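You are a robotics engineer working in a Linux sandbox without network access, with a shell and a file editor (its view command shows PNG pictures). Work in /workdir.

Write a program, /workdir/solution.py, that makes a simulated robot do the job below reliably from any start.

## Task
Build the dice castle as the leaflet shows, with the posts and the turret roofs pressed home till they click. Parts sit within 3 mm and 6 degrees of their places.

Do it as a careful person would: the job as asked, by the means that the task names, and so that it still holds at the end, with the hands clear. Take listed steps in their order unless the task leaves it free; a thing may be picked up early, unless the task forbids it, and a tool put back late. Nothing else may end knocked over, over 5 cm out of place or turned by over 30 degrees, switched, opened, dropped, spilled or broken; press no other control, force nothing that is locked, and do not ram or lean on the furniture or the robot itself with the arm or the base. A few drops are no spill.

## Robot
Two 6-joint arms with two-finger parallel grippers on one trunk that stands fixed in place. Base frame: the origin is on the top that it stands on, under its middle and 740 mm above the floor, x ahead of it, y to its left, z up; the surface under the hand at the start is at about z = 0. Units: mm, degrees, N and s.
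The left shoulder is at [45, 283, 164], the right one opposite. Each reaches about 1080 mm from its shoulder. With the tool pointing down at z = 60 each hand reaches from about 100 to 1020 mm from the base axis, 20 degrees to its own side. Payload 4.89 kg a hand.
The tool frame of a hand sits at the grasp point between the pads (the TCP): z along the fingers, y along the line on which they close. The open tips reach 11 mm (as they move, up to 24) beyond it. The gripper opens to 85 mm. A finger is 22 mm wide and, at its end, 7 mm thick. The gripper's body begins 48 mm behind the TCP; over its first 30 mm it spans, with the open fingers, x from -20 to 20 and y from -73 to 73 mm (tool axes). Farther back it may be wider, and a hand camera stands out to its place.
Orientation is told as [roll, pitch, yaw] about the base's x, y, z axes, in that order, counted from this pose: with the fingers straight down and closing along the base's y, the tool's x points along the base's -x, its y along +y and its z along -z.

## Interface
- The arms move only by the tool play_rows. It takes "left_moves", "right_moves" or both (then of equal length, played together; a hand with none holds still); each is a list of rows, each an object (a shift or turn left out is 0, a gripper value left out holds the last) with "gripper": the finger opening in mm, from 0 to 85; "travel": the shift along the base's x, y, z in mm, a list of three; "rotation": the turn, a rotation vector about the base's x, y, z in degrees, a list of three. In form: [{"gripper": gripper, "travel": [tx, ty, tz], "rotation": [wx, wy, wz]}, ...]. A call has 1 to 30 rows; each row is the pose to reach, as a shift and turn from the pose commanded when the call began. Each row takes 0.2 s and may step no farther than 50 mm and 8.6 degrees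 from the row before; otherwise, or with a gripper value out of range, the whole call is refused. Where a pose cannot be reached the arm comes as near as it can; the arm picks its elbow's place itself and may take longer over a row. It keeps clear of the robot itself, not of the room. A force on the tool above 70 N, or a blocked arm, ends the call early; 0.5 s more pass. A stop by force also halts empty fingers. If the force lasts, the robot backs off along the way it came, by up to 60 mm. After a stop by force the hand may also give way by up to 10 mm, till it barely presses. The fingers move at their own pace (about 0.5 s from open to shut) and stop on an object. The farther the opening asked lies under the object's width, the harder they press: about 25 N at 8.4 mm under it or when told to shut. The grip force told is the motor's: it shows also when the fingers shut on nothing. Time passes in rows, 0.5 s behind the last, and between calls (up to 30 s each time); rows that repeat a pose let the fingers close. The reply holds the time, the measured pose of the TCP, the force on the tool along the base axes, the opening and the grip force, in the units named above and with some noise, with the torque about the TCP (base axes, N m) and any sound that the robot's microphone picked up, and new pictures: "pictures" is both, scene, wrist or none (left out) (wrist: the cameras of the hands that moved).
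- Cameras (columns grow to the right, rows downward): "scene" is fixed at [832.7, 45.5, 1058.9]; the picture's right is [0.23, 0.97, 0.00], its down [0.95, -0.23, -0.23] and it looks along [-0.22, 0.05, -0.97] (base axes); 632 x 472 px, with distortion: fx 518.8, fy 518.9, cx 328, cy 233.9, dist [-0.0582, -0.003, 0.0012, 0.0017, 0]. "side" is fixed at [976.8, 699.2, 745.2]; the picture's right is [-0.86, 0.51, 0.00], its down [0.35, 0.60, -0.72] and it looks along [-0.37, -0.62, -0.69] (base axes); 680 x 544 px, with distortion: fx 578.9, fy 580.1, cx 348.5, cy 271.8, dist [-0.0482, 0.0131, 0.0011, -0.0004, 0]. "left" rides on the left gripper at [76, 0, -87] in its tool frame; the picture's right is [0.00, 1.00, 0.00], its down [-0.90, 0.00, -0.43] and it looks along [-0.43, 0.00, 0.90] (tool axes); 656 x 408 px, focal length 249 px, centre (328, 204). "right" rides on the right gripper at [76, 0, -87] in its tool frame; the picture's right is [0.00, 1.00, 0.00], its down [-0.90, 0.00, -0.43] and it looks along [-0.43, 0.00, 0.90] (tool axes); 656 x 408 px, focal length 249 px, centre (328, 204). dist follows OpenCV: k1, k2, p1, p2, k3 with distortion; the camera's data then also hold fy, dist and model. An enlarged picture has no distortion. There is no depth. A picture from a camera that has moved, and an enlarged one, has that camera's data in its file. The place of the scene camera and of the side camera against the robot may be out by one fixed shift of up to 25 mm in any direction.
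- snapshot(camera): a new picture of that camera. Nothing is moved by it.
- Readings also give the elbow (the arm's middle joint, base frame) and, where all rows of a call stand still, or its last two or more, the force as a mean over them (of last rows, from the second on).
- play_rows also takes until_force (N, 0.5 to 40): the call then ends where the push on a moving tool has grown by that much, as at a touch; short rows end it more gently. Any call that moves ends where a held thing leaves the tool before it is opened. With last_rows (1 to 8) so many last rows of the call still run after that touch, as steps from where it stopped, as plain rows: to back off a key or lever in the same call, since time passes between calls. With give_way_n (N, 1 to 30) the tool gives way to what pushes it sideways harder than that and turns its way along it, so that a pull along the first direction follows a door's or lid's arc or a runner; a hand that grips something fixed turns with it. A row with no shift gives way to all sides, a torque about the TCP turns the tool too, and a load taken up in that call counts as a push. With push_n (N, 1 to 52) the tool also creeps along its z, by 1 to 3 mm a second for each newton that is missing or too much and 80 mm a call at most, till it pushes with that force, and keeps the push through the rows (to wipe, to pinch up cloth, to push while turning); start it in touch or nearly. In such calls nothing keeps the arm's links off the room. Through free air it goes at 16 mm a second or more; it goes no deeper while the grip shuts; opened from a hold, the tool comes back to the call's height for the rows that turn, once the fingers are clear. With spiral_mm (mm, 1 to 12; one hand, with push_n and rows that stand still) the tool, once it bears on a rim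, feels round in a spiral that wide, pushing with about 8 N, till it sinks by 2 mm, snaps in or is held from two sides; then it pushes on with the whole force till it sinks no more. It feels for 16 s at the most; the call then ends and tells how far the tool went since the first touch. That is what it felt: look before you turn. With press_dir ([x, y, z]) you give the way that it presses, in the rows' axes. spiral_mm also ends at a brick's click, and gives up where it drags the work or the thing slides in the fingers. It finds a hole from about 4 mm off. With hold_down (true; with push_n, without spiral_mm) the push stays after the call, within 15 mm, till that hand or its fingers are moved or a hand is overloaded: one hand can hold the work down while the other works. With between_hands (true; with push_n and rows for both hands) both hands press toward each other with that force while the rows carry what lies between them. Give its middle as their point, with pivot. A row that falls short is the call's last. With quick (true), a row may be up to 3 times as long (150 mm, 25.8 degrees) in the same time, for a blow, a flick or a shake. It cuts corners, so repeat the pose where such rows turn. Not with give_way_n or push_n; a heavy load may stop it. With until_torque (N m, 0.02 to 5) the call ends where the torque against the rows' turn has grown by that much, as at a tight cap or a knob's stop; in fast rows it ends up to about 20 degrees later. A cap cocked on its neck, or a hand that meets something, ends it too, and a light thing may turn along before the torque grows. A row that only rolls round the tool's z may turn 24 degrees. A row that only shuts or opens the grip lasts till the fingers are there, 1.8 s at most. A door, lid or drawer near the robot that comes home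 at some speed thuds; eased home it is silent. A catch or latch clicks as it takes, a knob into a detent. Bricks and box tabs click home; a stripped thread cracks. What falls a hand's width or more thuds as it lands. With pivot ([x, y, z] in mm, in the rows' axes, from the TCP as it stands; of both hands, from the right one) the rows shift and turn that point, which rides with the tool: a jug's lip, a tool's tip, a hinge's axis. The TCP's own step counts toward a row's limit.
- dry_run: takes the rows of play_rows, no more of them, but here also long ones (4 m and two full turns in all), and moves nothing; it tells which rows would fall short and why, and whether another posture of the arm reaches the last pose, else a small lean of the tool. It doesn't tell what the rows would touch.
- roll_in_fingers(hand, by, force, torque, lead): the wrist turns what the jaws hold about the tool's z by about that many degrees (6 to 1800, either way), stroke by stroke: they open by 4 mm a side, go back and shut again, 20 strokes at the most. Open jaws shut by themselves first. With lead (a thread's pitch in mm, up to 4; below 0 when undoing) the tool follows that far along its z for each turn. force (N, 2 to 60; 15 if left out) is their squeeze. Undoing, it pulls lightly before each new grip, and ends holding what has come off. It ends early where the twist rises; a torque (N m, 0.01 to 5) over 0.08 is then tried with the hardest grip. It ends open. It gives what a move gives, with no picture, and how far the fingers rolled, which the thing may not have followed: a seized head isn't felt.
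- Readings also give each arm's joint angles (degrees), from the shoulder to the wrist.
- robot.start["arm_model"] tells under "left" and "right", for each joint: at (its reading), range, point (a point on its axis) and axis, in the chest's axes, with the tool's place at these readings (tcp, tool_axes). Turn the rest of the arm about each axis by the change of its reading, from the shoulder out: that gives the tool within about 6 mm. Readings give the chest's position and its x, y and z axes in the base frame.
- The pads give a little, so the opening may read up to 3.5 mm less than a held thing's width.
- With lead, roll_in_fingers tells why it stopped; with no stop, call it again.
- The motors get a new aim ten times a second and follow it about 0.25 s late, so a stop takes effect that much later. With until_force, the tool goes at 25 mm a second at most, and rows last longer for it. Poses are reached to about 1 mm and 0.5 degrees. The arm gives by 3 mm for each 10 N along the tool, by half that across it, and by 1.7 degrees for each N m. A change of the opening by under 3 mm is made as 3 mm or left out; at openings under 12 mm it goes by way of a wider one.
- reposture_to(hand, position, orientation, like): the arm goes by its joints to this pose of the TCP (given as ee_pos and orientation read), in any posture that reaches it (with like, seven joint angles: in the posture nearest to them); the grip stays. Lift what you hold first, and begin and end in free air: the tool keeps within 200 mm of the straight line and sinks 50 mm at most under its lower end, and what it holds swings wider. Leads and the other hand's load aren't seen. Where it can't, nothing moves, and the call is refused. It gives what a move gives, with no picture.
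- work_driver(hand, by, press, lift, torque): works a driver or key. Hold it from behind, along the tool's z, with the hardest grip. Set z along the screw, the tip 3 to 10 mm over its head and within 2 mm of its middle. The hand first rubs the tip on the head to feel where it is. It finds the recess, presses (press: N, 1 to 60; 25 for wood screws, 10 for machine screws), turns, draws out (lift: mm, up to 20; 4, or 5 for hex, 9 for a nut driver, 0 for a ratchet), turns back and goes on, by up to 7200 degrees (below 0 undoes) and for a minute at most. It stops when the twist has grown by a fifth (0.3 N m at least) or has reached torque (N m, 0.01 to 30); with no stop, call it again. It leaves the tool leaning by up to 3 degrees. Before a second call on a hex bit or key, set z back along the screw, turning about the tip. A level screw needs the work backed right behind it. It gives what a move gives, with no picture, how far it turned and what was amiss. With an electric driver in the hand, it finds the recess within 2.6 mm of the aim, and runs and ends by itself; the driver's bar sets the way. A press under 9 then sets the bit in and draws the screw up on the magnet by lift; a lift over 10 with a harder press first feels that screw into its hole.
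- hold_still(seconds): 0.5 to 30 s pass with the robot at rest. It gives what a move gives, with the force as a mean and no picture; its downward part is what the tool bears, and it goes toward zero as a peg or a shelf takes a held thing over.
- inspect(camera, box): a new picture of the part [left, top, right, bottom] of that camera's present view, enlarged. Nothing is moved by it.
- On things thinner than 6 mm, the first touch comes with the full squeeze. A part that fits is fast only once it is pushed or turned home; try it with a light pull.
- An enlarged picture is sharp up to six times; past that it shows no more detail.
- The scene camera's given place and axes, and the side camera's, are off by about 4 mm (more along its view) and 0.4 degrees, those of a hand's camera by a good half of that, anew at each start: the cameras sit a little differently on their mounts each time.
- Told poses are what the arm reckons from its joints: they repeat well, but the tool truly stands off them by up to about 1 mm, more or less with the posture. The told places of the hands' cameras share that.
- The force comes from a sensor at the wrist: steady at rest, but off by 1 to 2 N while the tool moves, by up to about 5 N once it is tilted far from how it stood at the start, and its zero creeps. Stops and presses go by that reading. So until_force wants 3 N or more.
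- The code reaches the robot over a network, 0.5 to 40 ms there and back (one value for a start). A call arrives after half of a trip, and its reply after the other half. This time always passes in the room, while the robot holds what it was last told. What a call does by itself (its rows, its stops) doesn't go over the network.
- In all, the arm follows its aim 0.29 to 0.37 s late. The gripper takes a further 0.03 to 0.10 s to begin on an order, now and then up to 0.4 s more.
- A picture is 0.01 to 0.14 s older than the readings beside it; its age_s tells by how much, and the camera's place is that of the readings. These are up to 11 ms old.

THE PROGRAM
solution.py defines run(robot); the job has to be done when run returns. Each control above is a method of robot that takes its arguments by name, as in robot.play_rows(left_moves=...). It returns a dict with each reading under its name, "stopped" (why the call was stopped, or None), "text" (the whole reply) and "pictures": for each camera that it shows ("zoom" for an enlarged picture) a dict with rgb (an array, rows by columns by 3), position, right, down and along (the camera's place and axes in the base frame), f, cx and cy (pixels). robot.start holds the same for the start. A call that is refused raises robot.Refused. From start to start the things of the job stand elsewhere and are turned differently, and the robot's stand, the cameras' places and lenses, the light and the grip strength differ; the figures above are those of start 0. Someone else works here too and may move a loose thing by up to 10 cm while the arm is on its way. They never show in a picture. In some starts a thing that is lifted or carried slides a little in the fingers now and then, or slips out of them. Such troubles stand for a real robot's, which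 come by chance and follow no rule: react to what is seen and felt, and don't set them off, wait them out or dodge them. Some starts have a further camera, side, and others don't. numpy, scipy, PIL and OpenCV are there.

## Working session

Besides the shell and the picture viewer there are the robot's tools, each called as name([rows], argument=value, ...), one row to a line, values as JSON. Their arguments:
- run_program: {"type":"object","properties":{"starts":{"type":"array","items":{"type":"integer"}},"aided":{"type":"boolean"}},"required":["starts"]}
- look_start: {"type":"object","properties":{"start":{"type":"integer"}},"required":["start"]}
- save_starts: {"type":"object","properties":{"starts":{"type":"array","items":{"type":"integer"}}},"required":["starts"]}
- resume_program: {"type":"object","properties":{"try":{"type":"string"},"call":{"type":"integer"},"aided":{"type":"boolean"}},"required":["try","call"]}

Start 0 reads:
t: 0.0
left_ee_pos: [577.6, 229.1, 351.0]
left_orientation: [0.0, -0.1, 0.0]
left_wrist_force: [0.0, 0.0, 0.0]
left_ft_torque: [0.0, 0.0, 0.0]
left_width: 85.1
left_gripper_force: 0.1
left_joint angles: [6.2, 5.7, 0.0, 83.4, 89.3, 90.0, 6.2]
left_elbow: [101.0, 408.1, 587.1]
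right_ee_pos: [522.8, -203.3, 244.2]
right_orientation: [0.0, 0.0, 0.0]
right_wrist_force: [0.0, 0.0, 0.0]
right_ft_torque: [0.0, 0.0, 0.0]
right_width: 85.1
right_gripper_force: 0.0
right_joint angles: [9.9, 2.0, 0.0, 103.1, 105.1, 90.0, 9.9]
right_elbow: [73.1, -411.2, 588.7]
chest position: [0.1, -0.1, 164.0]
chest axes: [[1.0, 0.0, 0.0], [0.0, 1.0, 0.0], [0.0, 0.0, 1.0]]
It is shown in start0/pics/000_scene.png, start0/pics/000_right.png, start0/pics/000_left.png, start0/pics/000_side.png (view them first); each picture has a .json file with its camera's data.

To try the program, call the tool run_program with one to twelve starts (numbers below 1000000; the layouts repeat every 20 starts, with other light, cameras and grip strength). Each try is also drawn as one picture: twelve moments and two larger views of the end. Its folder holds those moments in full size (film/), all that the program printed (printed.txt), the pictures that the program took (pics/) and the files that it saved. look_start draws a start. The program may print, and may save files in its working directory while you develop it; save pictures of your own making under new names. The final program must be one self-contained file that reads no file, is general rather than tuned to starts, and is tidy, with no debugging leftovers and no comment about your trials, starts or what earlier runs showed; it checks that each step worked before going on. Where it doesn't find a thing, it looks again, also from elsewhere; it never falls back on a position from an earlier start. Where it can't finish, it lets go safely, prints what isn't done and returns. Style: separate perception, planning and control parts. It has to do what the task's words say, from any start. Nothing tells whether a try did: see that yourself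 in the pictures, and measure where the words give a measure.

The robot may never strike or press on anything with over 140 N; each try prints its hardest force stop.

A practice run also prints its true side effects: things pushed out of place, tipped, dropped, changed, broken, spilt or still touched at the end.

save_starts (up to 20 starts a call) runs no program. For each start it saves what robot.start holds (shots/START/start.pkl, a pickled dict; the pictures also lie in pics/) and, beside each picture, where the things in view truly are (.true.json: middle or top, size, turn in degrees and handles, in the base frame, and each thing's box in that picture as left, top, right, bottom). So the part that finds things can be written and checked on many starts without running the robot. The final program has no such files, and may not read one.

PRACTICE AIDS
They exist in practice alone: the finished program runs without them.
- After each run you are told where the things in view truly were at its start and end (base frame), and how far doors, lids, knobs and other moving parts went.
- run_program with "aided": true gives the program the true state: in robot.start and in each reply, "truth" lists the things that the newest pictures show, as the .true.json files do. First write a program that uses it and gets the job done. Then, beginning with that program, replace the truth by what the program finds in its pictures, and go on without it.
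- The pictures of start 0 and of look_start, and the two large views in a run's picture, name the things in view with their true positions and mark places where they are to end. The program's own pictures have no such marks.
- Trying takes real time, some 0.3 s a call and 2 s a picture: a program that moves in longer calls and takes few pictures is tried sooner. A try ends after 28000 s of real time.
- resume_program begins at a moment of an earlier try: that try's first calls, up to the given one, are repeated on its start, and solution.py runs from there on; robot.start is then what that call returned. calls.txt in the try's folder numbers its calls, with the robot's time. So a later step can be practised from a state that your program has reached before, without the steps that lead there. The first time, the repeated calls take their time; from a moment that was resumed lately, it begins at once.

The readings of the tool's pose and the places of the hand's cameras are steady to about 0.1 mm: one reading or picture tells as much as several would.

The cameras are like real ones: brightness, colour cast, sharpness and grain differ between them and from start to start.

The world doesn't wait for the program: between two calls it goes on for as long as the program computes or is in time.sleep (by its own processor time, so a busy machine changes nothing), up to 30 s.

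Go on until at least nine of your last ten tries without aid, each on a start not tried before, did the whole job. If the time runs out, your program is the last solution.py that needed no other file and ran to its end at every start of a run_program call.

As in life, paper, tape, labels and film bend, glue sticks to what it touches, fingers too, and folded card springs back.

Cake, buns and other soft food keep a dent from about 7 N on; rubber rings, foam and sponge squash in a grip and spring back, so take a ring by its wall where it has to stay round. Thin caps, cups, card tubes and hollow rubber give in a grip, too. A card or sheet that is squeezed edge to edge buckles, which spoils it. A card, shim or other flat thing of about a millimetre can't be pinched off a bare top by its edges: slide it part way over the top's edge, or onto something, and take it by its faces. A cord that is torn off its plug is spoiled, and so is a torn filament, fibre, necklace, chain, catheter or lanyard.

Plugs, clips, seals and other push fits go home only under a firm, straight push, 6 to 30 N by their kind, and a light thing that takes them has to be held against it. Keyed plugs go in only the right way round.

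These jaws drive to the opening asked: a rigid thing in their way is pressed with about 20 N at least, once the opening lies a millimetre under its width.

```bash
cd /workdir; ls -laR . | head -50; nproc; free -g; python3 -V; python3 -c "import cv2, scipy, numpy; print(cv2.__version__, scipy.__version__, numpy.__version__)"; pip list 2>/dev/null
```

```text
.:
total 16
drwxr-xr-x  4 agent agent 4096 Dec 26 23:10 .
drwxr-xr-x 22 root  root  4096 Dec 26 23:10 ..
drwxr-xr-x  2 agent agent 4096 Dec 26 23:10 pics
drwxr-xr-x  3 agent agent 4096 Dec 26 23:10 start0

./pics:
total 8
drwxr-xr-x 2 agent agent 4096 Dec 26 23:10 .
drwxr-xr-x 4 agent agent 4096 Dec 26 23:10 ..

./start0:
total 12
drwxr-xr-x 3 agent agent 4096 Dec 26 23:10 .
drwxr-xr-x 4 agent agent 4096 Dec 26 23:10 ..
drwxr-xr-x 2 agent agent 4096 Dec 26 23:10 pics

./start0/pics:
total 1864
drwxr-xr-x 2 agent agent   4096 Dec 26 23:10 .
drwxr-xr-x 3 agent agent   4096 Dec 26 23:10 ..
-rw-r--r-- 1 agent agent    191 Jan  1  1970 000_left.json
-rw-r--r-- 1 agent agent 360148 Jan  1  1970 000_left.png
-rw-r--r-- 1 agent agent    189 Jan  1  1970 000_right.json
-rw-r--r-- 1 agent agent 385318 Jan  1  1970 000_right.png
-rw-r--r-- 1 agent agent    272 Jan  1  1970 000_scene.json
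-rw-r--r-- 1 agent agent 433430 Jan  1  1970 000_scene.png
-rw-r--r-- 1 agent agent    273 Jan  1  1970 000_side.json
-rw-r--r-- 1 agent agent 700357 Jan  1  1970 000_side.png
2
               total        used        free      shared  buff/cache   available
Mem:               3           0           3           0           0           3
Swap:              0           0           0
Python 3.13.15
4.12.0 1.16.1 2.3.5
```

View /workdir/start0/pics/000_scene.png

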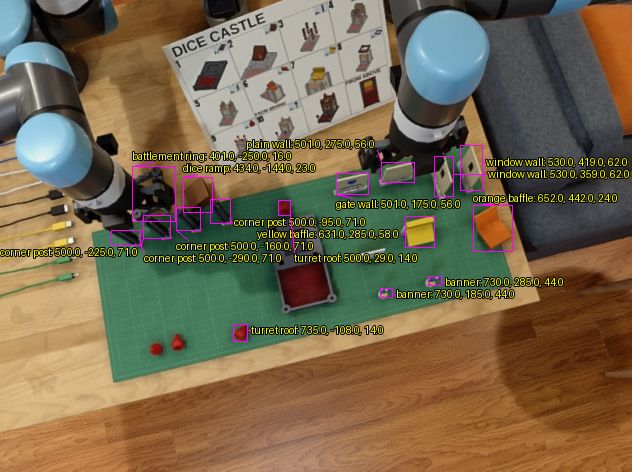

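View /workdir/start0/pics/000_side.png

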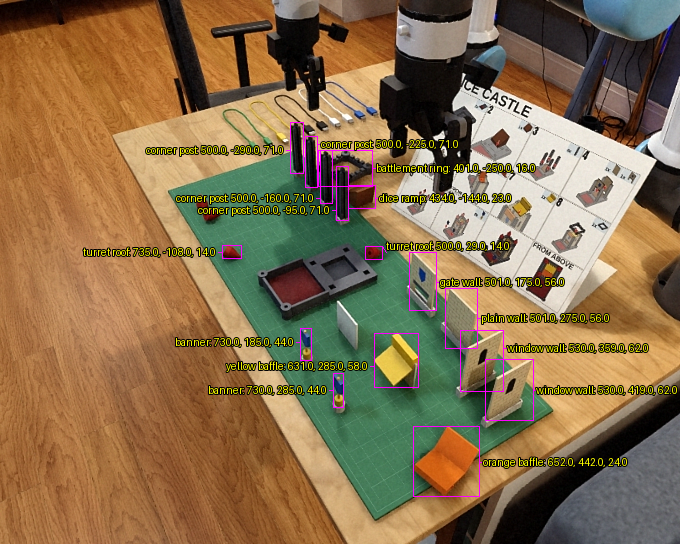

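View /workdir/start0/pics/000_left.png

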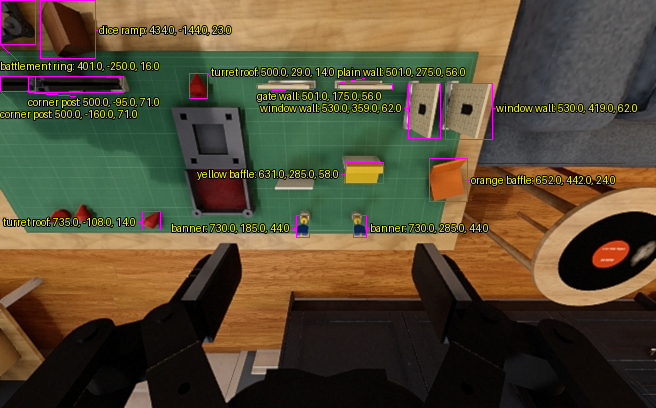

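View /workdir/start0/pics/000_right.png

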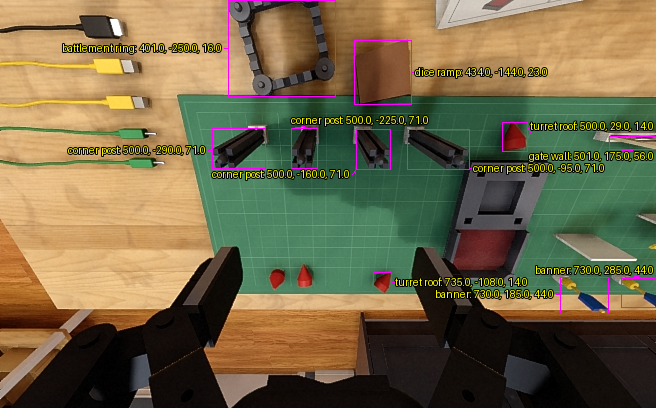

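save_starts(starts=[0,1,2,3,4,5,6,7,8,9,10,11,12,13,14,15,16,17,18,19])

```text
shots/0: start.pkl, pics/000_scene.true.json, pics/000_right.true.json, pics/000_left.true.json, pics/000_side.true.json
start 1: the simulator could not run this start; take another
shots/2: start.pkl, pics/000_scene.true.json, pics/000_right.true.json, pics/000_left.true.json, pics/000_side.true.json
shots/3: start.pkl, pics/000_scene.true.json, pics/000_right.true.json, pics/000_left.true.json, pics/000_side.true.json
shots/4: start.pkl, pics/000_scene.true.json, pics/000_right.true.json, pics/000_left.true.json, pics/000_side.true.json
shots/5: start.pkl, pics/000_scene.true.json, pics/000_right.true.json, pics/000_left.true.json, pics/000_side.true.json
shots/6: start.pkl, pics/000_scene.true.json, pics/000_right.true.json, pics/000_left.true.json, pics/000_side.true.json
shots/7: start.pkl, pics/000_scene.true.json, pics/000_right.true.json, pics/000_left.true.json, pics/000_side.true.json
shots/8: start.pkl, pics/000_scene.true.json, pics/000_right.true.json, pics/000_left.true.json, pics/000_side.true.json
shots/9: start.pkl, pics/000_scene.true.json, pics/000_right.true.json, pics/000_left.true.json, pics/000_side.true.json
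shots/10: start.pkl, pics/000_scene.true.json, pics/000_right.true.json, pics/000_left.true.json, pics/000_side.true.json
shots/11: start.pkl, pics/000_scene.true.json, pics/000_right.true.json, pics/000_left.true.json, pics/000_side.true.json
shots/12: start.pkl, pics/000_scene.true.json, pics/000_right.true.json, pics/000_left.true.json, pics/000_side.true.json
shots/13: start.pkl, pics/000_scene.true.json, pics/000_right.true.json, pics/000_left.true.json, pics/000_side.true.json
shots/14: start.pkl, pics/000_scene.true.json, pics/000_right.true.json, pics/000_left.true.json, pics/000_side.true.json
shots/15: start.pkl, pics/000_scene.true.json, pics/000_right.true.json, pics/000_left.true.json, pics/000_side.true.json
shots/16: start.pkl, pics/000_scene.true.json, pics/000_right.true.json, pics/000_left.true.json, pics/000_side.true.json
shots/17: start.pkl, pics/000_scene.true.json, pics/000_right.true.json, pics/000_left.true.json, pics/000_side.true.json
shots/18: start.pkl, pics/000_scene.true.json, pics/000_right.true.json, pics/000_left.true.json, pics/000_side.true.json
shots/19: start.pkl, pics/000_scene.true.json, pics/000_right.true.json, pics/000_left.true.json, pics/000_side.true.json
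```

```bash
cd /workdir; cat start0/pics/*.json; ls -R shots | head -40
```

```text
{"position": [501.8, 229.2, 437.6], "right": [0.0003, 1.0, -0.001], "down": [0.9016, 0.0002, 0.4326], "along": [0.4326, -0.001, -0.9016], "f": 249.3, "cx": 328.0, "cy": 204.0, "age_s": 0.047}{"position": [447.2, -204.2, 331.1], "right": [0.0003, 1.0, 0.0002], "down": [0.9029, -0.0003, 0.43], "along": [0.43, 0.0001, -0.9029], "f": 249.3, "cx": 328.0, "cy": 204.0, "age_s": 0.046}{"position": [832.7, 45.5, 1058.9], "right": [0.2338, 0.9723, 0.0], "down": [0.9473, -0.2278, -0.2254], "along": [-0.2191, 0.0527, -0.9743], "f": 518.8, "cx": 328.0, "cy": 233.9, "fy": 518.9, "dist": [-0.0582, -0.003, 0.0012, 0.0017, 0], "model": "radial", "age_s": 0.075}{"position": [976.8, 699.2, 745.2], "right": [-0.8589, 0.5122, 0.0], "down": [0.3549, 0.5952, -0.7209], "along": [-0.3692, -0.6192, -0.693], "f": 578.9, "cx": 348.5, "cy": 271.8, "fy": 580.1, "dist": [-0.0482, 0.0131, 0.0011, -0.0004, 0], "model": "radial", "age_s": 0.095}shots:
0
10
11
12
13
14
15
16
17
18
19
2
3
4
5
6
7
8
9

shots/0:
pics
start.pkl

shots/0/pics:
000_left.json
000_left.png
000_left.true.json
000_right.json
000_right.png
000_right.true.json
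000_scene.json
000_scene.png
000_scene.true.json
000_side.json
000_side.png
000_side.true.json

shots/10:
```

```bash
cd /workdir; for c in scene left right side; do echo $c; cat shots/0/pics/000_$c.true.json; echo; done; python3 -c "
import pickle
s=pickle.load(open('shots/0/start.pkl','rb'))
for k,v in s.items():
    if k=='pictures':
        for c,p in v.items(): print(c,{a:(b if a!='rgb' else b.shape) for a,b in p.items()})
    else: print(k,':',v)
"
```

```text
scene
{"time_s": 0.0, "things": [{"name": "dice ramp", "centre": [434.0, -144.0, 23.0], "size": [50.0, 50.0, 40.0], "yaw": 9.0, "tilt": 8, "foot_top_z": [0.0, 47.0], "box": [183, 177, 212, 212]}, {"name": "battlement ring", "centre": [401.0, -250.0, 16.0], "size": [94.0, 94.0, 25.0], "yaw": 13.0, "tilt": 3, "foot_top_z": [0.0, 31.0], "box": [132, 166, 175, 221]}, {"name": "gate wall", "centre": [501.0, 175.0, 56.0], "size": [63.0, 3.0, 100.0], "yaw": 90.0, "tilt": 2, "foot_top_z": [6.0, 106.0], "box": [336, 173, 368, 194]}, {"name": "plain wall", "centre": [501.0, 275.0, 56.0], "size": [63.0, 3.0, 100.0], "yaw": 90.0, "tilt": 2, "foot_top_z": [6.0, 106.0], "box": [381, 162, 414, 182]}, {"name": "window wall", "centre": [530.0, 359.0, 62.0], "size": [63.0, 3.0, 111.0], "yaw": -180.0, "tilt": 1, "foot_top_z": [6.0, 117.0], "box": [434, 156, 453, 196]}, {"name": "window wall", "centre": [530.0, 419.0, 62.0], "size": [63.0, 3.0, 111.0], "yaw": -180.0, "tilt": 1, "foot_top_z": [6.0, 117.0], "box": [460, 145, 482, 190]}, {"name": "orange baffle", "centre": [652.0, 442.0, 24.0], "size": [54.0, 43.0, 65.0], "yaw": 105.0, "tilt": 73, "foot_top_z": [-6.0, 54.0], "box": [473, 205, 512, 251]}, {"name": "yellow baffle", "centre": [631.0, 285.0, 58.0], "size": [54.0, 43.0, 41.0], "yaw": 90.0, "tilt": 2, "foot_top_z": [36.0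, 79.0], "box": [405, 216, 434, 247]}, {"name": "banner", "centre": [730.0, 185.0, 44.0], "size": [20.0, 13.0, 76.0], "yaw": 90.0, "tilt": 0, "foot_top_z": [6.0, 82.0], "box": [380, 288, 392, 297]}, {"name": "banner", "centre": [730.0, 285.0, 44.0], "size": [20.0, 13.0, 76.0], "yaw": 90.0, "tilt": 0, "foot_top_z": [6.0, 82.0], "box": [428, 276, 441, 285]}, {"name": "corner post", "centre": [500.0, -95.0, 71.0], "size": [16.0, 16.0, 130.0], "yaw": 90.0, "tilt": 0, "foot_top_z": [6.0, 136.0], "box": [210, 199, 230, 223]}, {"name": "corner post", "centre": [500.0, -160.0, 71.0], "size": [16.0, 16.0, 130.0], "yaw": 90.0, "tilt": 0, "foot_top_z": [6.0, 136.0], "box": [176, 207, 200, 230]}, {"name": "corner post", "centre": [500.0, -225.0, 71.0], "size": [16.0, 16.0, 130.0], "yaw": 90.0, "tilt": 0, "foot_top_z": [6.0, 136.0], "box": [143, 215, 170, 238]}, {"name": "corner post", "centre": [500.0, -290.0, 71.0], "size": [16.0, 16.0, 130.0], "yaw": 90.0, "tilt": 0, "foot_top_z": [6.0, 136.0], "box": [111, 230, 140, 245]}, {"name": "turret roof", "centre": [500.0, 29.0, 14.0], "size": [25.0, 25.0, 33.0], "yaw": 161.0, "tilt": 115, "foot_top_z": [-6.0, 35.0], "box": [278, 200, 290, 215]}, {"name": "turret roof", "centre": [735.0, -108.0, 14.0], "size": [25.0, 25.0, 33.0], "yaw": 115.0, "tilt": 115, "foot_top_z": [-6.0, 35.0], "box": [233, 324, 247, 341]}]}
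left
{"time_s": 0.0, "things": [{"name": "dice ramp", "centre": [434.0, -144.0, 23.0], "size": [50.0, 50.0, 40.0], "yaw": 9.0, "tilt": 8, "foot_top_z": [0.0, 47.0], "box": [40, 0, 95, 58]}, {"name": "battlement ring", "centre": [401.0, -250.0, 16.0], "size": [94.0, 94.0, 25.0], "yaw": 13.0, "tilt": 3, "foot_top_z": [0.0, 31.0], "box": [0, 0, 35, 44]}, {"name": "gate wall", "centre": [501.0, 175.0, 56.0], "size": [63.0, 3.0, 100.0], "yaw": 90.0, "tilt": 2, "foot_top_z": [6.0, 106.0], "box": [257, 83, 313, 89]}, {"name": "plain wall", "centre": [501.0, 275.0, 56.0], "size": [63.0, 3.0, 100.0], "yaw": 90.0, "tilt": 2, "foot_top_z": [6.0, 106.0], "box": [337, 83, 392, 89]}, {"name": "window wall", "centre": [530.0, 359.0, 62.0], "size": [63.0, 3.0, 111.0], "yaw": -180.0, "tilt": 1, "foot_top_z": [6.0, 117.0], "box": [408, 83, 440, 138]}, {"name": "window wall", "centre": [530.0, 419.0, 62.0], "size": [63.0, 3.0, 111.0], "yaw": -180.0, "tilt": 1, "foot_top_z": [6.0, 117.0], "box": [445, 83, 492, 139]}, {"name": "orange baffle", "centre": [652.0, 442.0, 24.0], "size": [54.0, 43.0, 65.0], "yaw": 105.0, "tilt": 73, "foot_top_z": [-6.0, 54.0], "box": [429, 158, 467, 201]}, {"name": "yellow baffle", "centre": [631.0, 285.0, 58.0], "size": [54.0, 43.0, 41.0], "yaw": 90.0, "tilt": 2, "foot_top_z": [36.0, 79.0], "box": [345, 162, 383, 183]}, {"name": "banner", "centre": [730.0, 185.0, 44.0], "size": [20.0, 13.0, 76.0], "yaw": 90.0, "tilt": 0, "foot_top_z": [6.0, 82.0], "box": [296, 215, 309, 237]}, {"name": "banner", "centre": [730.0, 285.0, 44.0], "size": [20.0, 13.0, 76.0], "yaw": 90.0, "tilt": 0, "foot_top_z": [6.0, 82.0], "box": [353, 215, 366, 237]}, {"name": "corner post", "centre": [500.0, -95.0, 71.0], "size": [16.0, 16.0, 130.0], "yaw": 90.0, "tilt": 0, "foot_top_z": [6.0, 136.0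], "box": [28, 76, 123, 92]}, {"name": "corner post", "centre": [500.0, -160.0, 71.0], "size": [16.0, 16.0, 130.0], "yaw": 90.0, "tilt": 0, "foot_top_z": [6.0, 136.0], "box": [0, 76, 35, 91]}, {"name": "corner post", "centre": [500.0, -225.0, 71.0], "size": [16.0, 16.0, 130.0], "yaw": 90.0, "tilt": 0, "foot_top_z": [6.0, 136.0]}, {"name": "corner post", "centre": [500.0, -290.0, 71.0], "size": [16.0, 16.0, 130.0], "yaw": 90.0, "tilt": 0, "foot_top_z": [6.0, 136.0]}, {"name": "turret roof", "centre": [500.0, 29.0, 14.0], "size": [25.0, 25.0, 33.0], "yaw": 161.0, "tilt": 115, "foot_top_z": [-6.0, 35.0], "box": [189, 73, 207, 98]}, {"name": "turret roof", "centre": [735.0, -108.0, 14.0], "size": [25.0, 25.0, 33.0], "yaw": 115.0, "tilt": 115, "foot_top_z": [-6.0, 35.0], "box": [142, 211, 160, 229]}]}
right
{"time_s": 0.0, "things": [{"name": "dice ramp", "centre": [434.0, -144.0, 23.0], "size": [50.0, 50.0, 40.0], "yaw": 9.0, "tilt": 8, "foot_top_z": [0.0, 47.0], "box": [354, 40, 411, 104]}, {"name": "battlement ring", "centre": [401.0, -250.0, 16.0], "size": [94.0, 94.0, 25.0], "yaw": 13.0, "tilt": 3, "foot_top_z": [0.0, 31.0], "box": [228, 0, 335, 96]}, {"name": "gate wall", "centre": [501.0, 175.0, 56.0], "size": [63.0, 3.0, 100.0], "yaw": 90.0, "tilt": 2, "foot_top_z": [6.0, 106.0], "box": [609, 136, 656, 149]}, {"name": "plain wall", "centre": [501.0, 275.0, 56.0], "size": [63.0, 3.0, 100.0], "yaw": 90.0, "tilt": 2, "foot_top_z": [6.0, 106.0]}, {"name": "window wall", "centre": [530.0, 359.0, 62.0], "size": [63.0, 3.0, 111.0], "yaw": -180.0, "tilt": 1, "foot_top_z": [6.0, 117.0]}, {"name": "window wall", "centre": [530.0, 419.0, 62.0], "size": [63.0, 3.0, 111.0], "yaw": -180.0, "tilt": 1, "foot_top_z": [6.0, 117.0]}, {"name": "orange baffle", "centre": [652.0, 442.0, 24.0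], "size": [54.0, 43.0, 65.0], "yaw": 105.0, "tilt": 73, "foot_top_z": [-6.0, 54.0]}, {"name": "yellow baffle", "centre": [631.0, 285.0, 58.0], "size": [54.0, 43.0, 41.0], "yaw": 90.0, "tilt": 2, "foot_top_z": [36.0, 79.0]}, {"name": "banner", "centre": [730.0, 185.0, 44.0], "size": [20.0, 13.0, 76.0], "yaw": 90.0, "tilt": 0, "foot_top_z": [6.0, 82.0], "box": [560, 277, 608, 313]}, {"name": "banner", "centre": [730.0, 285.0, 44.0], "size": [20.0, 13.0, 76.0], "yaw": 90.0, "tilt": 0, "foot_top_z": [6.0, 82.0], "box": [621, 278, 656, 307]}, {"name": "corner post", "centre": [500.0, -95.0, 71.0], "size": [16.0, 16.0, 130.0], "yaw": 90.0, "tilt": 0, "foot_top_z": [6.0, 136.0], "box": [407, 129, 469, 169]}, {"name": "corner post", "centre": [500.0, -160.0, 71.0], "size": [16.0, 16.0, 130.0], "yaw": 90.0, "tilt": 0, "foot_top_z": [6.0, 136.0], "box": [356, 129, 390, 169]}, {"name": "corner post", "centre": [500.0, -225.0, 71.0], "size": [16.0, 16.0, 130.0], "yaw": 90.0, "tilt": 0, "foot_top_z": [6.0, 136.0], "box": [291, 128, 317, 168]}, {"name": "corner post", "centre": [500.0, -290.0, 71.0], "size": [16.0, 16.0, 130.0], "yaw": 90.0, "tilt": 0, "foot_top_z": [6.0, 136.0], "box": [212, 128, 265, 168]}, {"name": "turret roof", "centre": [500.0, 29.0, 14.0], "size": [25.0, 25.0, 33.0], "yaw": 161.0, "tilt": 115, "foot_top_z": [-6.0, 35.0], "box": [502, 122, 527, 151]}, {"name": "turret roof", "centre": [735.0, -108.0, 14.0], "size": [25.0, 25.0, 33.0], "yaw": 115.0, "tilt": 115, "foot_top_z": [-6.0, 35.0], "box": [373, 272, 391, 293]}]}
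side
{"time_s": 0.0, "things": [{"name": "dice ramp", "centre": [434.0, -144.0, 23.0], "size": [50.0, 50.0, 40.0], "yaw": 9.0, "tilt": 8, "foot_top_z": [0.0, 47.0], "box": [348, 185, 375, 208]}, {"name": "battlement ring", "centre": [401.0, -250.0, 16.0], "size": [94.0, 94.0, 25.0], "yaw": 13.0, "tilt": 3, "foot_top_z": [0.0, 31.0], "box": [318, 150, 372, 186]}, {"name": "gate wall", "centre": [501.0, 175.0, 56.0], "size": [63.0, 3.0, 100.0], "yaw": 90.0, "tilt": 2, "foot_top_z": [6.0, 106.0], "box": [409, 252, 436, 310]}, {"name": "plain wall", "centre": [501.0, 275.0, 56.0], "size": [63.0, 3.0, 100.0], "yaw": 90.0, "tilt": 2, "foot_top_z": [6.0, 106.0], "box": [445, 288, 477, 348]}, {"name": "window wall", "centre": [530.0, 359.0, 62.0], "size": [63.0, 3.0, 111.0], "yaw": -180.0, "tilt": 1, "foot_top_z": [6.0, 117.0], "box": [460, 330, 503, 391]}, {"name": "window wall", "centre": [530.0, 419.0, 62.0], "size": [63.0, 3.0, 111.0], "yaw": -180.0, "tilt": 1, "foot_top_z": [6.0, 117.0], "box": [485, 359, 533, 420]}, {"name": "orange baffle", "centre": [652.0, 442.0, 24.0], "size": [54.0, 43.0, 65.0], "yaw": 105.0, "tilt": 73, "foot_top_z": [-6.0, 54.0], "box": [413, 426, 479, 496]}, {"name": "yellow baffle", "centre": [631.0, 285.0, 58.0], "size": [54.0, 43.0, 41.0], "yaw": 90.0, "tilt": 2, "foot_top_z": [36.0, 79.0], "box": [374, 333, 418, 387]}, {"name": "banner", "centre": [730.0, 185.0, 44.0], "size": [20.0, 13.0, 76.0], "yaw": 90.0, "tilt": 0, "foot_top_z": [6.0, 82.0], "box": [300, 328, 311, 360]}, {"name": "banner", "centre": [730.0, 285.0, 44.0], "size": [20.0, 13.0, 76.0], "yaw": 90.0, "tilt": 0, "foot_top_z": [6.0, 82.0], "box": [333, 373, 343, 407]}, {"name": "corner post", "centre": [500.0, -95.0, 71.0], "size": [16.0, 16.0, 130.0], "yaw": 90.0, "tilt": 0, "foot_top_z":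 [6.0, 136.0], "box": [336, 166, 348, 220]}, {"name": "corner post", "centre": [500.0, -160.0, 71.0], "size": [16.0, 16.0, 130.0], "yaw": 90.0, "tilt": 0, "foot_top_z": [6.0, 136.0], "box": [320, 150, 332, 203]}, {"name": "corner post", "centre": [500.0, -225.0, 71.0], "size": [16.0, 16.0, 130.0], "yaw": 90.0, "tilt": 0, "foot_top_z": [6.0, 136.0], "box": [305, 136, 317, 187]}, {"name": "corner post", "centre": [500.0, -290.0, 71.0], "size": [16.0, 16.0, 130.0], "yaw": 90.0, "tilt": 0, "foot_top_z": [6.0, 136.0], "box": [290, 122, 303, 173]}, {"name": "turret roof", "centre": [500.0, 29.0, 14.0], "size": [25.0, 25.0, 33.0], "yaw": 161.0, "tilt": 115, "foot_top_z": [-6.0, 35.0], "box": [365, 246, 382, 259]}, {"name": "turret roof", "centre": [735.0, -108.0, 14.0], "size": [25.0, 25.0, 33.0], "yaw": 115.0, "tilt": 115, "foot_top_z": [-6.0, 35.0], "box": [222, 245, 241, 258]}]}
stopped : None
text : t: 0.0
left_ee_pos: [577.6, 229.1, 351.0]
left_orientation: [0.0, -0.1, 0.0]
left_wrist_force: [0.0, 0.0, 0.0]
left_ft_torque: [0.0, 0.0, 0.0]
left_width: 85.1
left_gripper_force: 0.1
left_joint angles: [6.2, 5.7, 0.0, 83.4, 89.3, 90.0, 6.2]
left_elbow: [101.0, 408.1, 587.1]
right_ee_pos: [522.8, -203.3, 244.2]
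right_orientation: [0.0, 0.0, 0.0]
right_wrist_force: [0.0, 0.0, 0.0]
right_ft_torque: [0.0, 0.0, 0.0]
right_width: 85.1
right_gripper_force: 0.0
right_joint angles: [9.9, 2.0, 0.0, 103.1, 105.1, 90.0, 9.9]
right_elbow: [73.1, -411.2, 588.7]
chest position: [0.1, -0.1, 164.0]
chest axes: [[1.0, 0.0, 0.0], [0.0, 1.0, 0.0], [0.0, 0.0, 1.0]]
t : 0.0
left_ee_pos : [577.6, 229.1, 351.0]
left_orientation : [0.0, -0.1, 0.0]
left_wrist_force : [0.0, 0.0, 0.0]
left_ft_torque : [0.0, 0.0, 0.0]
left_width : 85.1
left_gripper_force : 0.1
left_joint angles : [6.2, 5.7, 0.0, 83.4, 89.3, 90.0, 6.2]
left_elbow : [101.0, 408.1, 587.1]
right_ee_pos : [522.8, -203.3, 244.2]
right_orientation : [0.0, 0.0, 0.0]
right_wrist_force : [0.0, 0.0, 0.0]
right_ft_torque : [0.0, 0.0, 0.0]
right_width : 85.1
right_gripper_force : 0.0
right_joint angles : [9.9, 2.0, 0.0, 103.1, 105.1, 90.0, 9.9]
right_elbow : [73.1, -411.2, 588.7]
chest position : [0.1, -0.1, 164.0]
chest axes : [[1.0, 0.0, 0.0], [0.0, 1.0, 0.0], [0.0, 0.0, 1.0]]
scene {'position': array([ 832.7,   45.5, 1058.9]), 'right': array([0.2338, 0.9723, 0.    ]), 'down': array([ 0.9473, -0.2278, -0.2254]), 'along': array([-0.2191,  0.0527, -0.9743]), 'f': 518.8, 'cx': 328.0, 'cy': 233.9, 'fy': 518.9, 'dist': array([-0.0582, -0.003 ,  0.0012,  0.0017,  0.    ]), 'model': 'radial', 'age_s': 0.075, 'rgb': (472, 632, 3)}
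right {'position': array([ 447.2, -204.2,  331.1]), 'right': array([3.e-04, 1.e+00, 2.e-04]), 'down': array([ 9.029e-01, -3.000e-04,  4.300e-01]), 'along': array([ 4.300e-01,  1.000e-04, -9.029e-01]), 'f': 249.3, 'cx': 328.0, 'cy': 204.0, 'age_s': 0.046, 'rgb': (408, 656, 3)}
left {'position': array([501.8, 229.2, 437.6]), 'right': array([ 3.e-04,  1.e+00, -1.e-03]), 'down': array([9.016e-01, 2.000e-04, 4.326e-01]), 'along': array([ 0.4326, -0.001 , -0.9016]), 'f': 249.3, 'cx': 328.0, 'cy': 204.0, 'age_s': 0.047, 'rgb': (408, 656, 3)}
side {'position': array([976.8, 699.2, 745.2]), 'right': array([-0.8589,  0.5122,  0.    ]), 'down': array([ 0.3549,  0.5952, -0.7209]), 'along': array([-0.3692, -0.6192, -0.693 ]), 'f': 578.9, 'cx': 348.5, 'cy': 271.8, 'fy': 580.1, 'dist': array([-0.0482,  0.0131,  0.0011, -0.0004,  0.    ]), 'model': 'radial', 'age_s': 0.095, 'rgb': (544, 680, 3)}
arm_model : {'left': {'at': [6.18, 5.74, 0.0, 83.41, 89.28, 89.99, 6.2], 'range': [[-170.0, 170.0], [-95.0, 112.0], [0.0, 0.0], [2.0, 164.0], [-66.0, 273.0], [-170.0, 170.0], [-175.0, 175.0]], 'point': [[60.0, 420.0, 0.0], [45.1, 282.8, 0.0], [45.1, 282.8, 0.0], [101.5, 408.5, 422.9], [491.2, 366.3, 428.7], [477.5, 240.0, 428.7], [577.1, 229.2, 329.0]], 'axis': [[0.0, 0.0, -1.0], [0.1076, 0.9942, 0.0], [0.0, 0.0, 0.0], [0.1076, 0.9942, 0.0], [-0.1076, -0.9942, 0.0], [0.9942, -0.1076, 0.0024], [-0.0023, 0.0005, 1.0]], 'slides': [False, False, False, False, False, False, False], 'tcp': [577.5, 229.1, 186.9], 'tool_axes': [[-1.0, -0.0003, -0.0023], [-0.0003, 1.0, -0.0005], [0.0023, -0.0005, -1.0]]}, 'right': {'at': [9.89, 2.01, 0.0, 103.13, 105.12, 89.97, 9.88], 'range': [[-170.0, 170.0], [-95.0, 112.0], [0.0, 0.0], [2.0, 164.0], [-66.0, 273.0], [-170.0, 170.0], [-175.0, 175.0]], 'point': [[60.0, -420.0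, 0.0], [36.3, -284.0, 0.0], [36.3, -284.0, 0.0], [73.5, -410.5, 424.8], [446.2, -345.6, 322.4], [424.4, -220.5, 322.4], [522.9, -203.2, 222.3]], 'axis': [[0.0, 0.0, 1.0], [-0.1717, 0.9851, 0.0], [0.0, 0.0, 0.0], [-0.1717, 0.9851, 0.0], [0.1717, -0.9851, 0.0], [-0.9851, -0.1717, 0.0004], [-0.0005, 0.0005, -1.0]], 'slides': [False, False, False, False, False, False, False], 'tcp': [522.8, -203.2, 80.3], 'tool_axes': [[-1.0, -0.0001, 0.0005], [-0.0001, 1.0, 0.0005], [-0.0005, 0.0005, -1.0]]}}
```

```bash
cd /workdir; cat > tools_montage.py <<'E'
import sys, cv2, numpy as np
def montage(paths, out, cols=3, scale=1.0, labels=None):
    ims=[cv2.imread(p) if isinstance(p,str) else p for p in paths]
    ims=[cv2.resize(i,None,fx=scale,fy=scale,interpolation=cv2.INTER_AREA if scale<1 else cv2.INTER_CUBIC) if scale!=1 else i.copy() for i in ims]
    h=max(i.shape[0] for i in ims); w=max(i.shape[1] for i in ims)
    rows=(len(ims)+cols-1)//cols
    M=np.zeros((rows*h,cols*w,3),np.uint8)
    for k,i in enumerate(ims):
        if labels: cv2.putText(i,str(labels[k]),(5,18),0,0.6,(0,255,255),2)
        M[k//cols*h:k//cols*h+i.shape[0],k%cols*w:k%cols*w+i.shape[1]]=i
    cv2.imwrite(out,M)
if __name__=='__main__':
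    out=sys.argv[1]; cols=int(sys.argv[2]); sc=float(sys.argv[3])
    montage(sys.argv[4:],out,cols,sc,[p.split('/')[-1][:-4] for p in sys.argv[4:]])
E
python3 - <<'E'
from tools_montage import *
import json,glob,os
ss=[0]+list(range(2,20))
montage([f'shots/{s}/pics/000_scene.png' for s in ss[:9]],'m1.png',3,1,ss[:9])
montage([f'shots/{s}/pics/000_scene.png' for s in ss[9:]],'m2.png',3,1,ss[9:])
for s in ss:
    T={}
    for f in glob.glob(f'shots/{s}/pics/*.true.json'):
        for t in json.load(open(f))['things']:
            T[(t['name'],tuple(t['centre']))]=t
    print(s)
    if s in (0,2,3,4,5):
      for k in sorted(T): t=T[k]; print('   ',t['name'],t['centre'],t['size'],t['yaw'],t['tilt'],t['foot_top_z'])
E
```

```text
0
    banner [730.0, 185.0, 44.0] [20.0, 13.0, 76.0] 90.0 0 [6.0, 82.0]
    banner [730.0, 285.0, 44.0] [20.0, 13.0, 76.0] 90.0 0 [6.0, 82.0]
    battlement ring [401.0, -250.0, 16.0] [94.0, 94.0, 25.0] 13.0 3 [0.0, 31.0]
    corner post [500.0, -290.0, 71.0] [16.0, 16.0, 130.0] 90.0 0 [6.0, 136.0]
    corner post [500.0, -225.0, 71.0] [16.0, 16.0, 130.0] 90.0 0 [6.0, 136.0]
    corner post [500.0, -160.0, 71.0] [16.0, 16.0, 130.0] 90.0 0 [6.0, 136.0]
    corner post [500.0, -95.0, 71.0] [16.0, 16.0, 130.0] 90.0 0 [6.0, 136.0]
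    dice ramp [434.0, -144.0, 23.0] [50.0, 50.0, 40.0] 9.0 8 [0.0, 47.0]
    gate wall [501.0, 175.0, 56.0] [63.0, 3.0, 100.0] 90.0 2 [6.0, 106.0]
    orange baffle [652.0, 442.0, 24.0] [54.0, 43.0, 65.0] 105.0 73 [-6.0, 54.0]
    plain wall [501.0, 275.0, 56.0] [63.0, 3.0, 100.0] 90.0 2 [6.0, 106.0]
    turret roof [500.0, 29.0, 14.0] [25.0, 25.0, 33.0] 161.0 115 [-6.0, 35.0]
    turret roof [735.0, -108.0, 14.0] [25.0, 25.0, 33.0] 115.0 115 [-6.0, 35.0]
    window wall [530.0, 359.0, 62.0] [63.0, 3.0, 111.0] -180.0 1 [6.0, 117.0]
    window wall [530.0, 419.0, 62.0] [63.0, 3.0, 111.0] -180.0 1 [6.0, 117.0]
    yellow baffle [631.0, 285.0, 58.0] [54.0, 43.0, 41.0] 90.0 2 [36.0, 79.0]
2
    banner [730.0, 185.0, 44.0] [20.0, 13.0, 76.0] 90.0 0 [6.0, 82.0]
    banner [730.0, 285.0, 44.0] [20.0, 13.0, 76.0] 90.0 0 [6.0, 82.0]
    battlement ring [587.0, -93.0, 19.0] [94.0, 94.0, 25.0] -93.0 0 [6.0, 31.0]
    corner post [500.0, -290.0, 71.0] [16.0, 16.0, 130.0] 90.0 0 [6.0, 136.0]
    corner post [500.0, -225.0, 71.0] [16.0, 16.0, 130.0] 90.0 0 [6.0, 136.0]
    corner post [500.0, -160.0, 71.0] [16.0, 16.0, 130.0] 90.0 0 [6.0, 136.0]
    corner post [500.0, -95.0, 71.0] [16.0, 16.0, 130.0] 90.0 0 [6.0, 136.0]
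    dice ramp [662.0, -237.0, 26.0] [50.0, 50.0, 40.0] -80.0 0 [6.0, 46.0]
    gate wall [501.0, 175.0, 56.0] [63.0, 3.0, 100.0] 90.0 2 [6.0, 106.0]
    orange baffle [599.0, 362.0, 27.0] [54.0, 43.0, 65.0] -86.0 46 [-11.0, 66.0]
    plain wall [501.0, 275.0, 56.0] [63.0, 3.0, 100.0] 90.0 2 [6.0, 106.0]
    turret roof [715.0, -168.0, 14.0] [25.0, 25.0, 33.0] -146.0 115 [-6.0, 35.0]
    turret roof [740.0, -58.0, 14.0] [25.0, 25.0, 33.0] -95.0 115 [-6.0, 35.0]
    window wall [529.0, 359.0, 62.0] [63.0, 3.0, 111.0] 180.0 1 [6.0, 117.0]
    window wall [530.0, 419.0, 62.0] [63.0, 3.0, 111.0] -180.0 1 [6.0, 117.0]
    yellow baffle [631.0, 285.0, 58.0] [54.0, 43.0, 41.0] 90.0 2 [36.0, 79.0]
3
    banner [780.0, 285.0, 44.0] [20.0, 13.0, 76.0] 90.0 0 [6.0, 82.0]
    banner [780.0, 385.0, 44.0] [20.0, 13.0, 76.0] 90.0 0 [6.0, 82.0]
    battlement ring [733.0, -18.0, 19.0] [94.0, 94.0, 25.0] -143.0 0 [6.0, 31.0]
    corner post [550.0, -190.0, 71.0] [16.0, 16.0, 130.0] 90.0 0 [6.0, 136.0]
    corner post [550.0, -125.0, 71.0] [16.0, 16.0, 130.0] 90.0 0 [6.0, 136.0]
    corner post [550.0, -60.0, 71.0] [16.0, 16.0, 130.0] 90.0 0 [6.0, 136.0]
    corner post [550.0, 5.0, 71.0] [16.0, 16.0, 130.0] 90.0 0 [6.0, 136.0]
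    dice ramp [467.0, -16.0, 20.0] [50.0, 50.0, 40.0] 10.0 0 [0.0, 40.0]
    gate wall [551.0, 275.0, 56.0] [63.0, 3.0, 100.0] 90.0 2 [6.0, 106.0]
    orange baffle [690.0, 544.0, 24.0] [54.0, 43.0, 65.0] 70.0 73 [-6.0, 54.0]
    plain wall [551.0, 375.0, 56.0] [63.0, 3.0, 100.0] 90.0 2 [6.0, 106.0]
    turret roof [444.0, -152.0, 8.0] [25.0, 25.0, 33.0] 109.0 115 [-12.0, 29.0]
    turret roof [584.0, -24.0, 14.0] [25.0, 25.0, 33.0] -172.0 115 [-6.0, 35.0]
    window wall [580.0, 459.0, 62.0] [63.0, 3.0, 111.0] -180.0 1 [6.0, 117.0]
    window wall [580.0, 519.0, 62.0] [63.0, 3.0, 111.0] -180.0 1 [6.0, 117.0]
    yellow baffle [681.0, 385.0, 58.0] [54.0, 43.0, 41.0] 90.0 3 [36.0, 79.0]
4
    banner [730.0, 185.0, 44.0] [20.0, 13.0, 76.0] 90.0 0 [6.0, 82.0]
    banner [730.0, 285.0, 44.0] [20.0, 13.0, 76.0] 90.0 0 [6.0, 82.0]
    battlement ring [394.0, -247.0, 13.0] [94.0, 94.0, 25.0] -4.0 0 [0.0, 25.0]
    corner post [500.0, -290.0, 71.0] [16.0, 16.0, 130.0] 90.0 0 [6.0, 136.0]
    corner post [500.0, -225.0, 71.0] [16.0, 16.0, 130.0] 90.0 0 [6.0, 136.0]
    corner post [500.0, -160.0, 71.0] [16.0, 16.0, 130.0] 90.0 0 [6.0, 136.0]
    corner post [500.0, -95.0, 71.0] [16.0, 16.0, 130.0] 90.0 0 [6.0, 136.0]
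    dice ramp [746.0, -161.0, 26.0] [50.0, 50.0, 40.0] -53.0 0 [6.0, 46.0]
    gate wall [501.0, 175.0, 56.0] [63.0, 3.0, 100.0] 90.0 2 [6.0, 106.0]
    orange baffle [620.0, 465.0, 20.0] [54.0, 43.0, 65.0] -1.0 59 [-15.0, 55.0]
    plain wall [501.0, 275.0, 56.0] [63.0, 3.0, 100.0] 90.0 2 [6.0, 106.0]
    turret roof [443.0, -134.0, 11.0] [25.0, 25.0, 33.0] 114.0 99 [-9.0, 31.0]
    turret roof [492.0, -57.0, 14.0] [25.0, 25.0, 33.0] -142.0 115 [-6.0, 35.0]
    window wall [530.0, 359.0, 62.0] [63.0, 3.0, 111.0] -180.0 1 [6.0, 117.0]
    window wall [530.0, 419.0, 62.0] [63.0, 3.0, 111.0] -180.0 1 [6.0, 117.0]
    yellow baffle [631.0, 285.0, 58.0] [54.0, 43.0, 41.0] 90.0 3 [36.0, 79.0]
5
    banner [730.0, 185.0, 44.0] [20.0, 13.0, 76.0] 90.0 0 [6.0, 82.0]
    banner [730.0, 285.0, 44.0] [20.0, 13.0, 76.0] 90.0 0 [6.0, 82.0]
    battlement ring [591.0, -165.0, 19.0] [94.0, 94.0, 25.0] 17.0 0 [6.0, 31.0]
    corner post [500.0, -290.0, 71.0] [16.0, 16.0, 130.0] 90.0 0 [6.0, 136.0]
    corner post [500.0, -225.0, 71.0] [16.0, 16.0, 130.0] 90.0 0 [6.0, 136.0]
    corner post [500.0, -160.0, 71.0] [16.0, 16.0, 130.0] 90.0 0 [6.0, 136.0]
    corner post [500.0, -95.0, 71.0] [16.0, 16.0, 130.0] 90.0 0 [6.0, 136.0]
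    dice ramp [615.0, -265.0, 26.0] [50.0, 50.0, 40.0] 90.0 0 [6.0, 46.0]
    gate wall [501.0, 175.0, 56.0] [63.0, 3.0, 100.0] 90.0 2 [6.0, 106.0]
    orange baffle [634.0, 175.0, 46.0] [54.0, 43.0, 65.0] 90.0 1 [14.0, 79.0]
    plain wall [501.0, 275.0, 56.0] [63.0, 3.0, 100.0] 90.0 2 [6.0, 106.0]
    turret roof [410.0, -171.0, 8.0] [25.0, 25.0, 33.0] -36.0 115 [-14.0, 31.0]
    turret roof [708.0, -66.0, 14.0] [25.0, 25.0, 33.0] -6.0 115 [-6.0, 35.0]
    window wall [530.0, 359.0, 62.0] [63.0, 3.0, 111.0] -180.0 1 [6.0, 117.0]
    window wall [530.0, 419.0, 62.0] [63.0, 3.0, 111.0] -180.0 1 [6.0, 117.0]
    yellow baffle [631.0, 285.0, 58.0] [54.0, 43.0, 41.0] 90.0 2 [36.0, 79.0]
6
7
8
9
10
11
12
13
14
15
16
17
18
19
```

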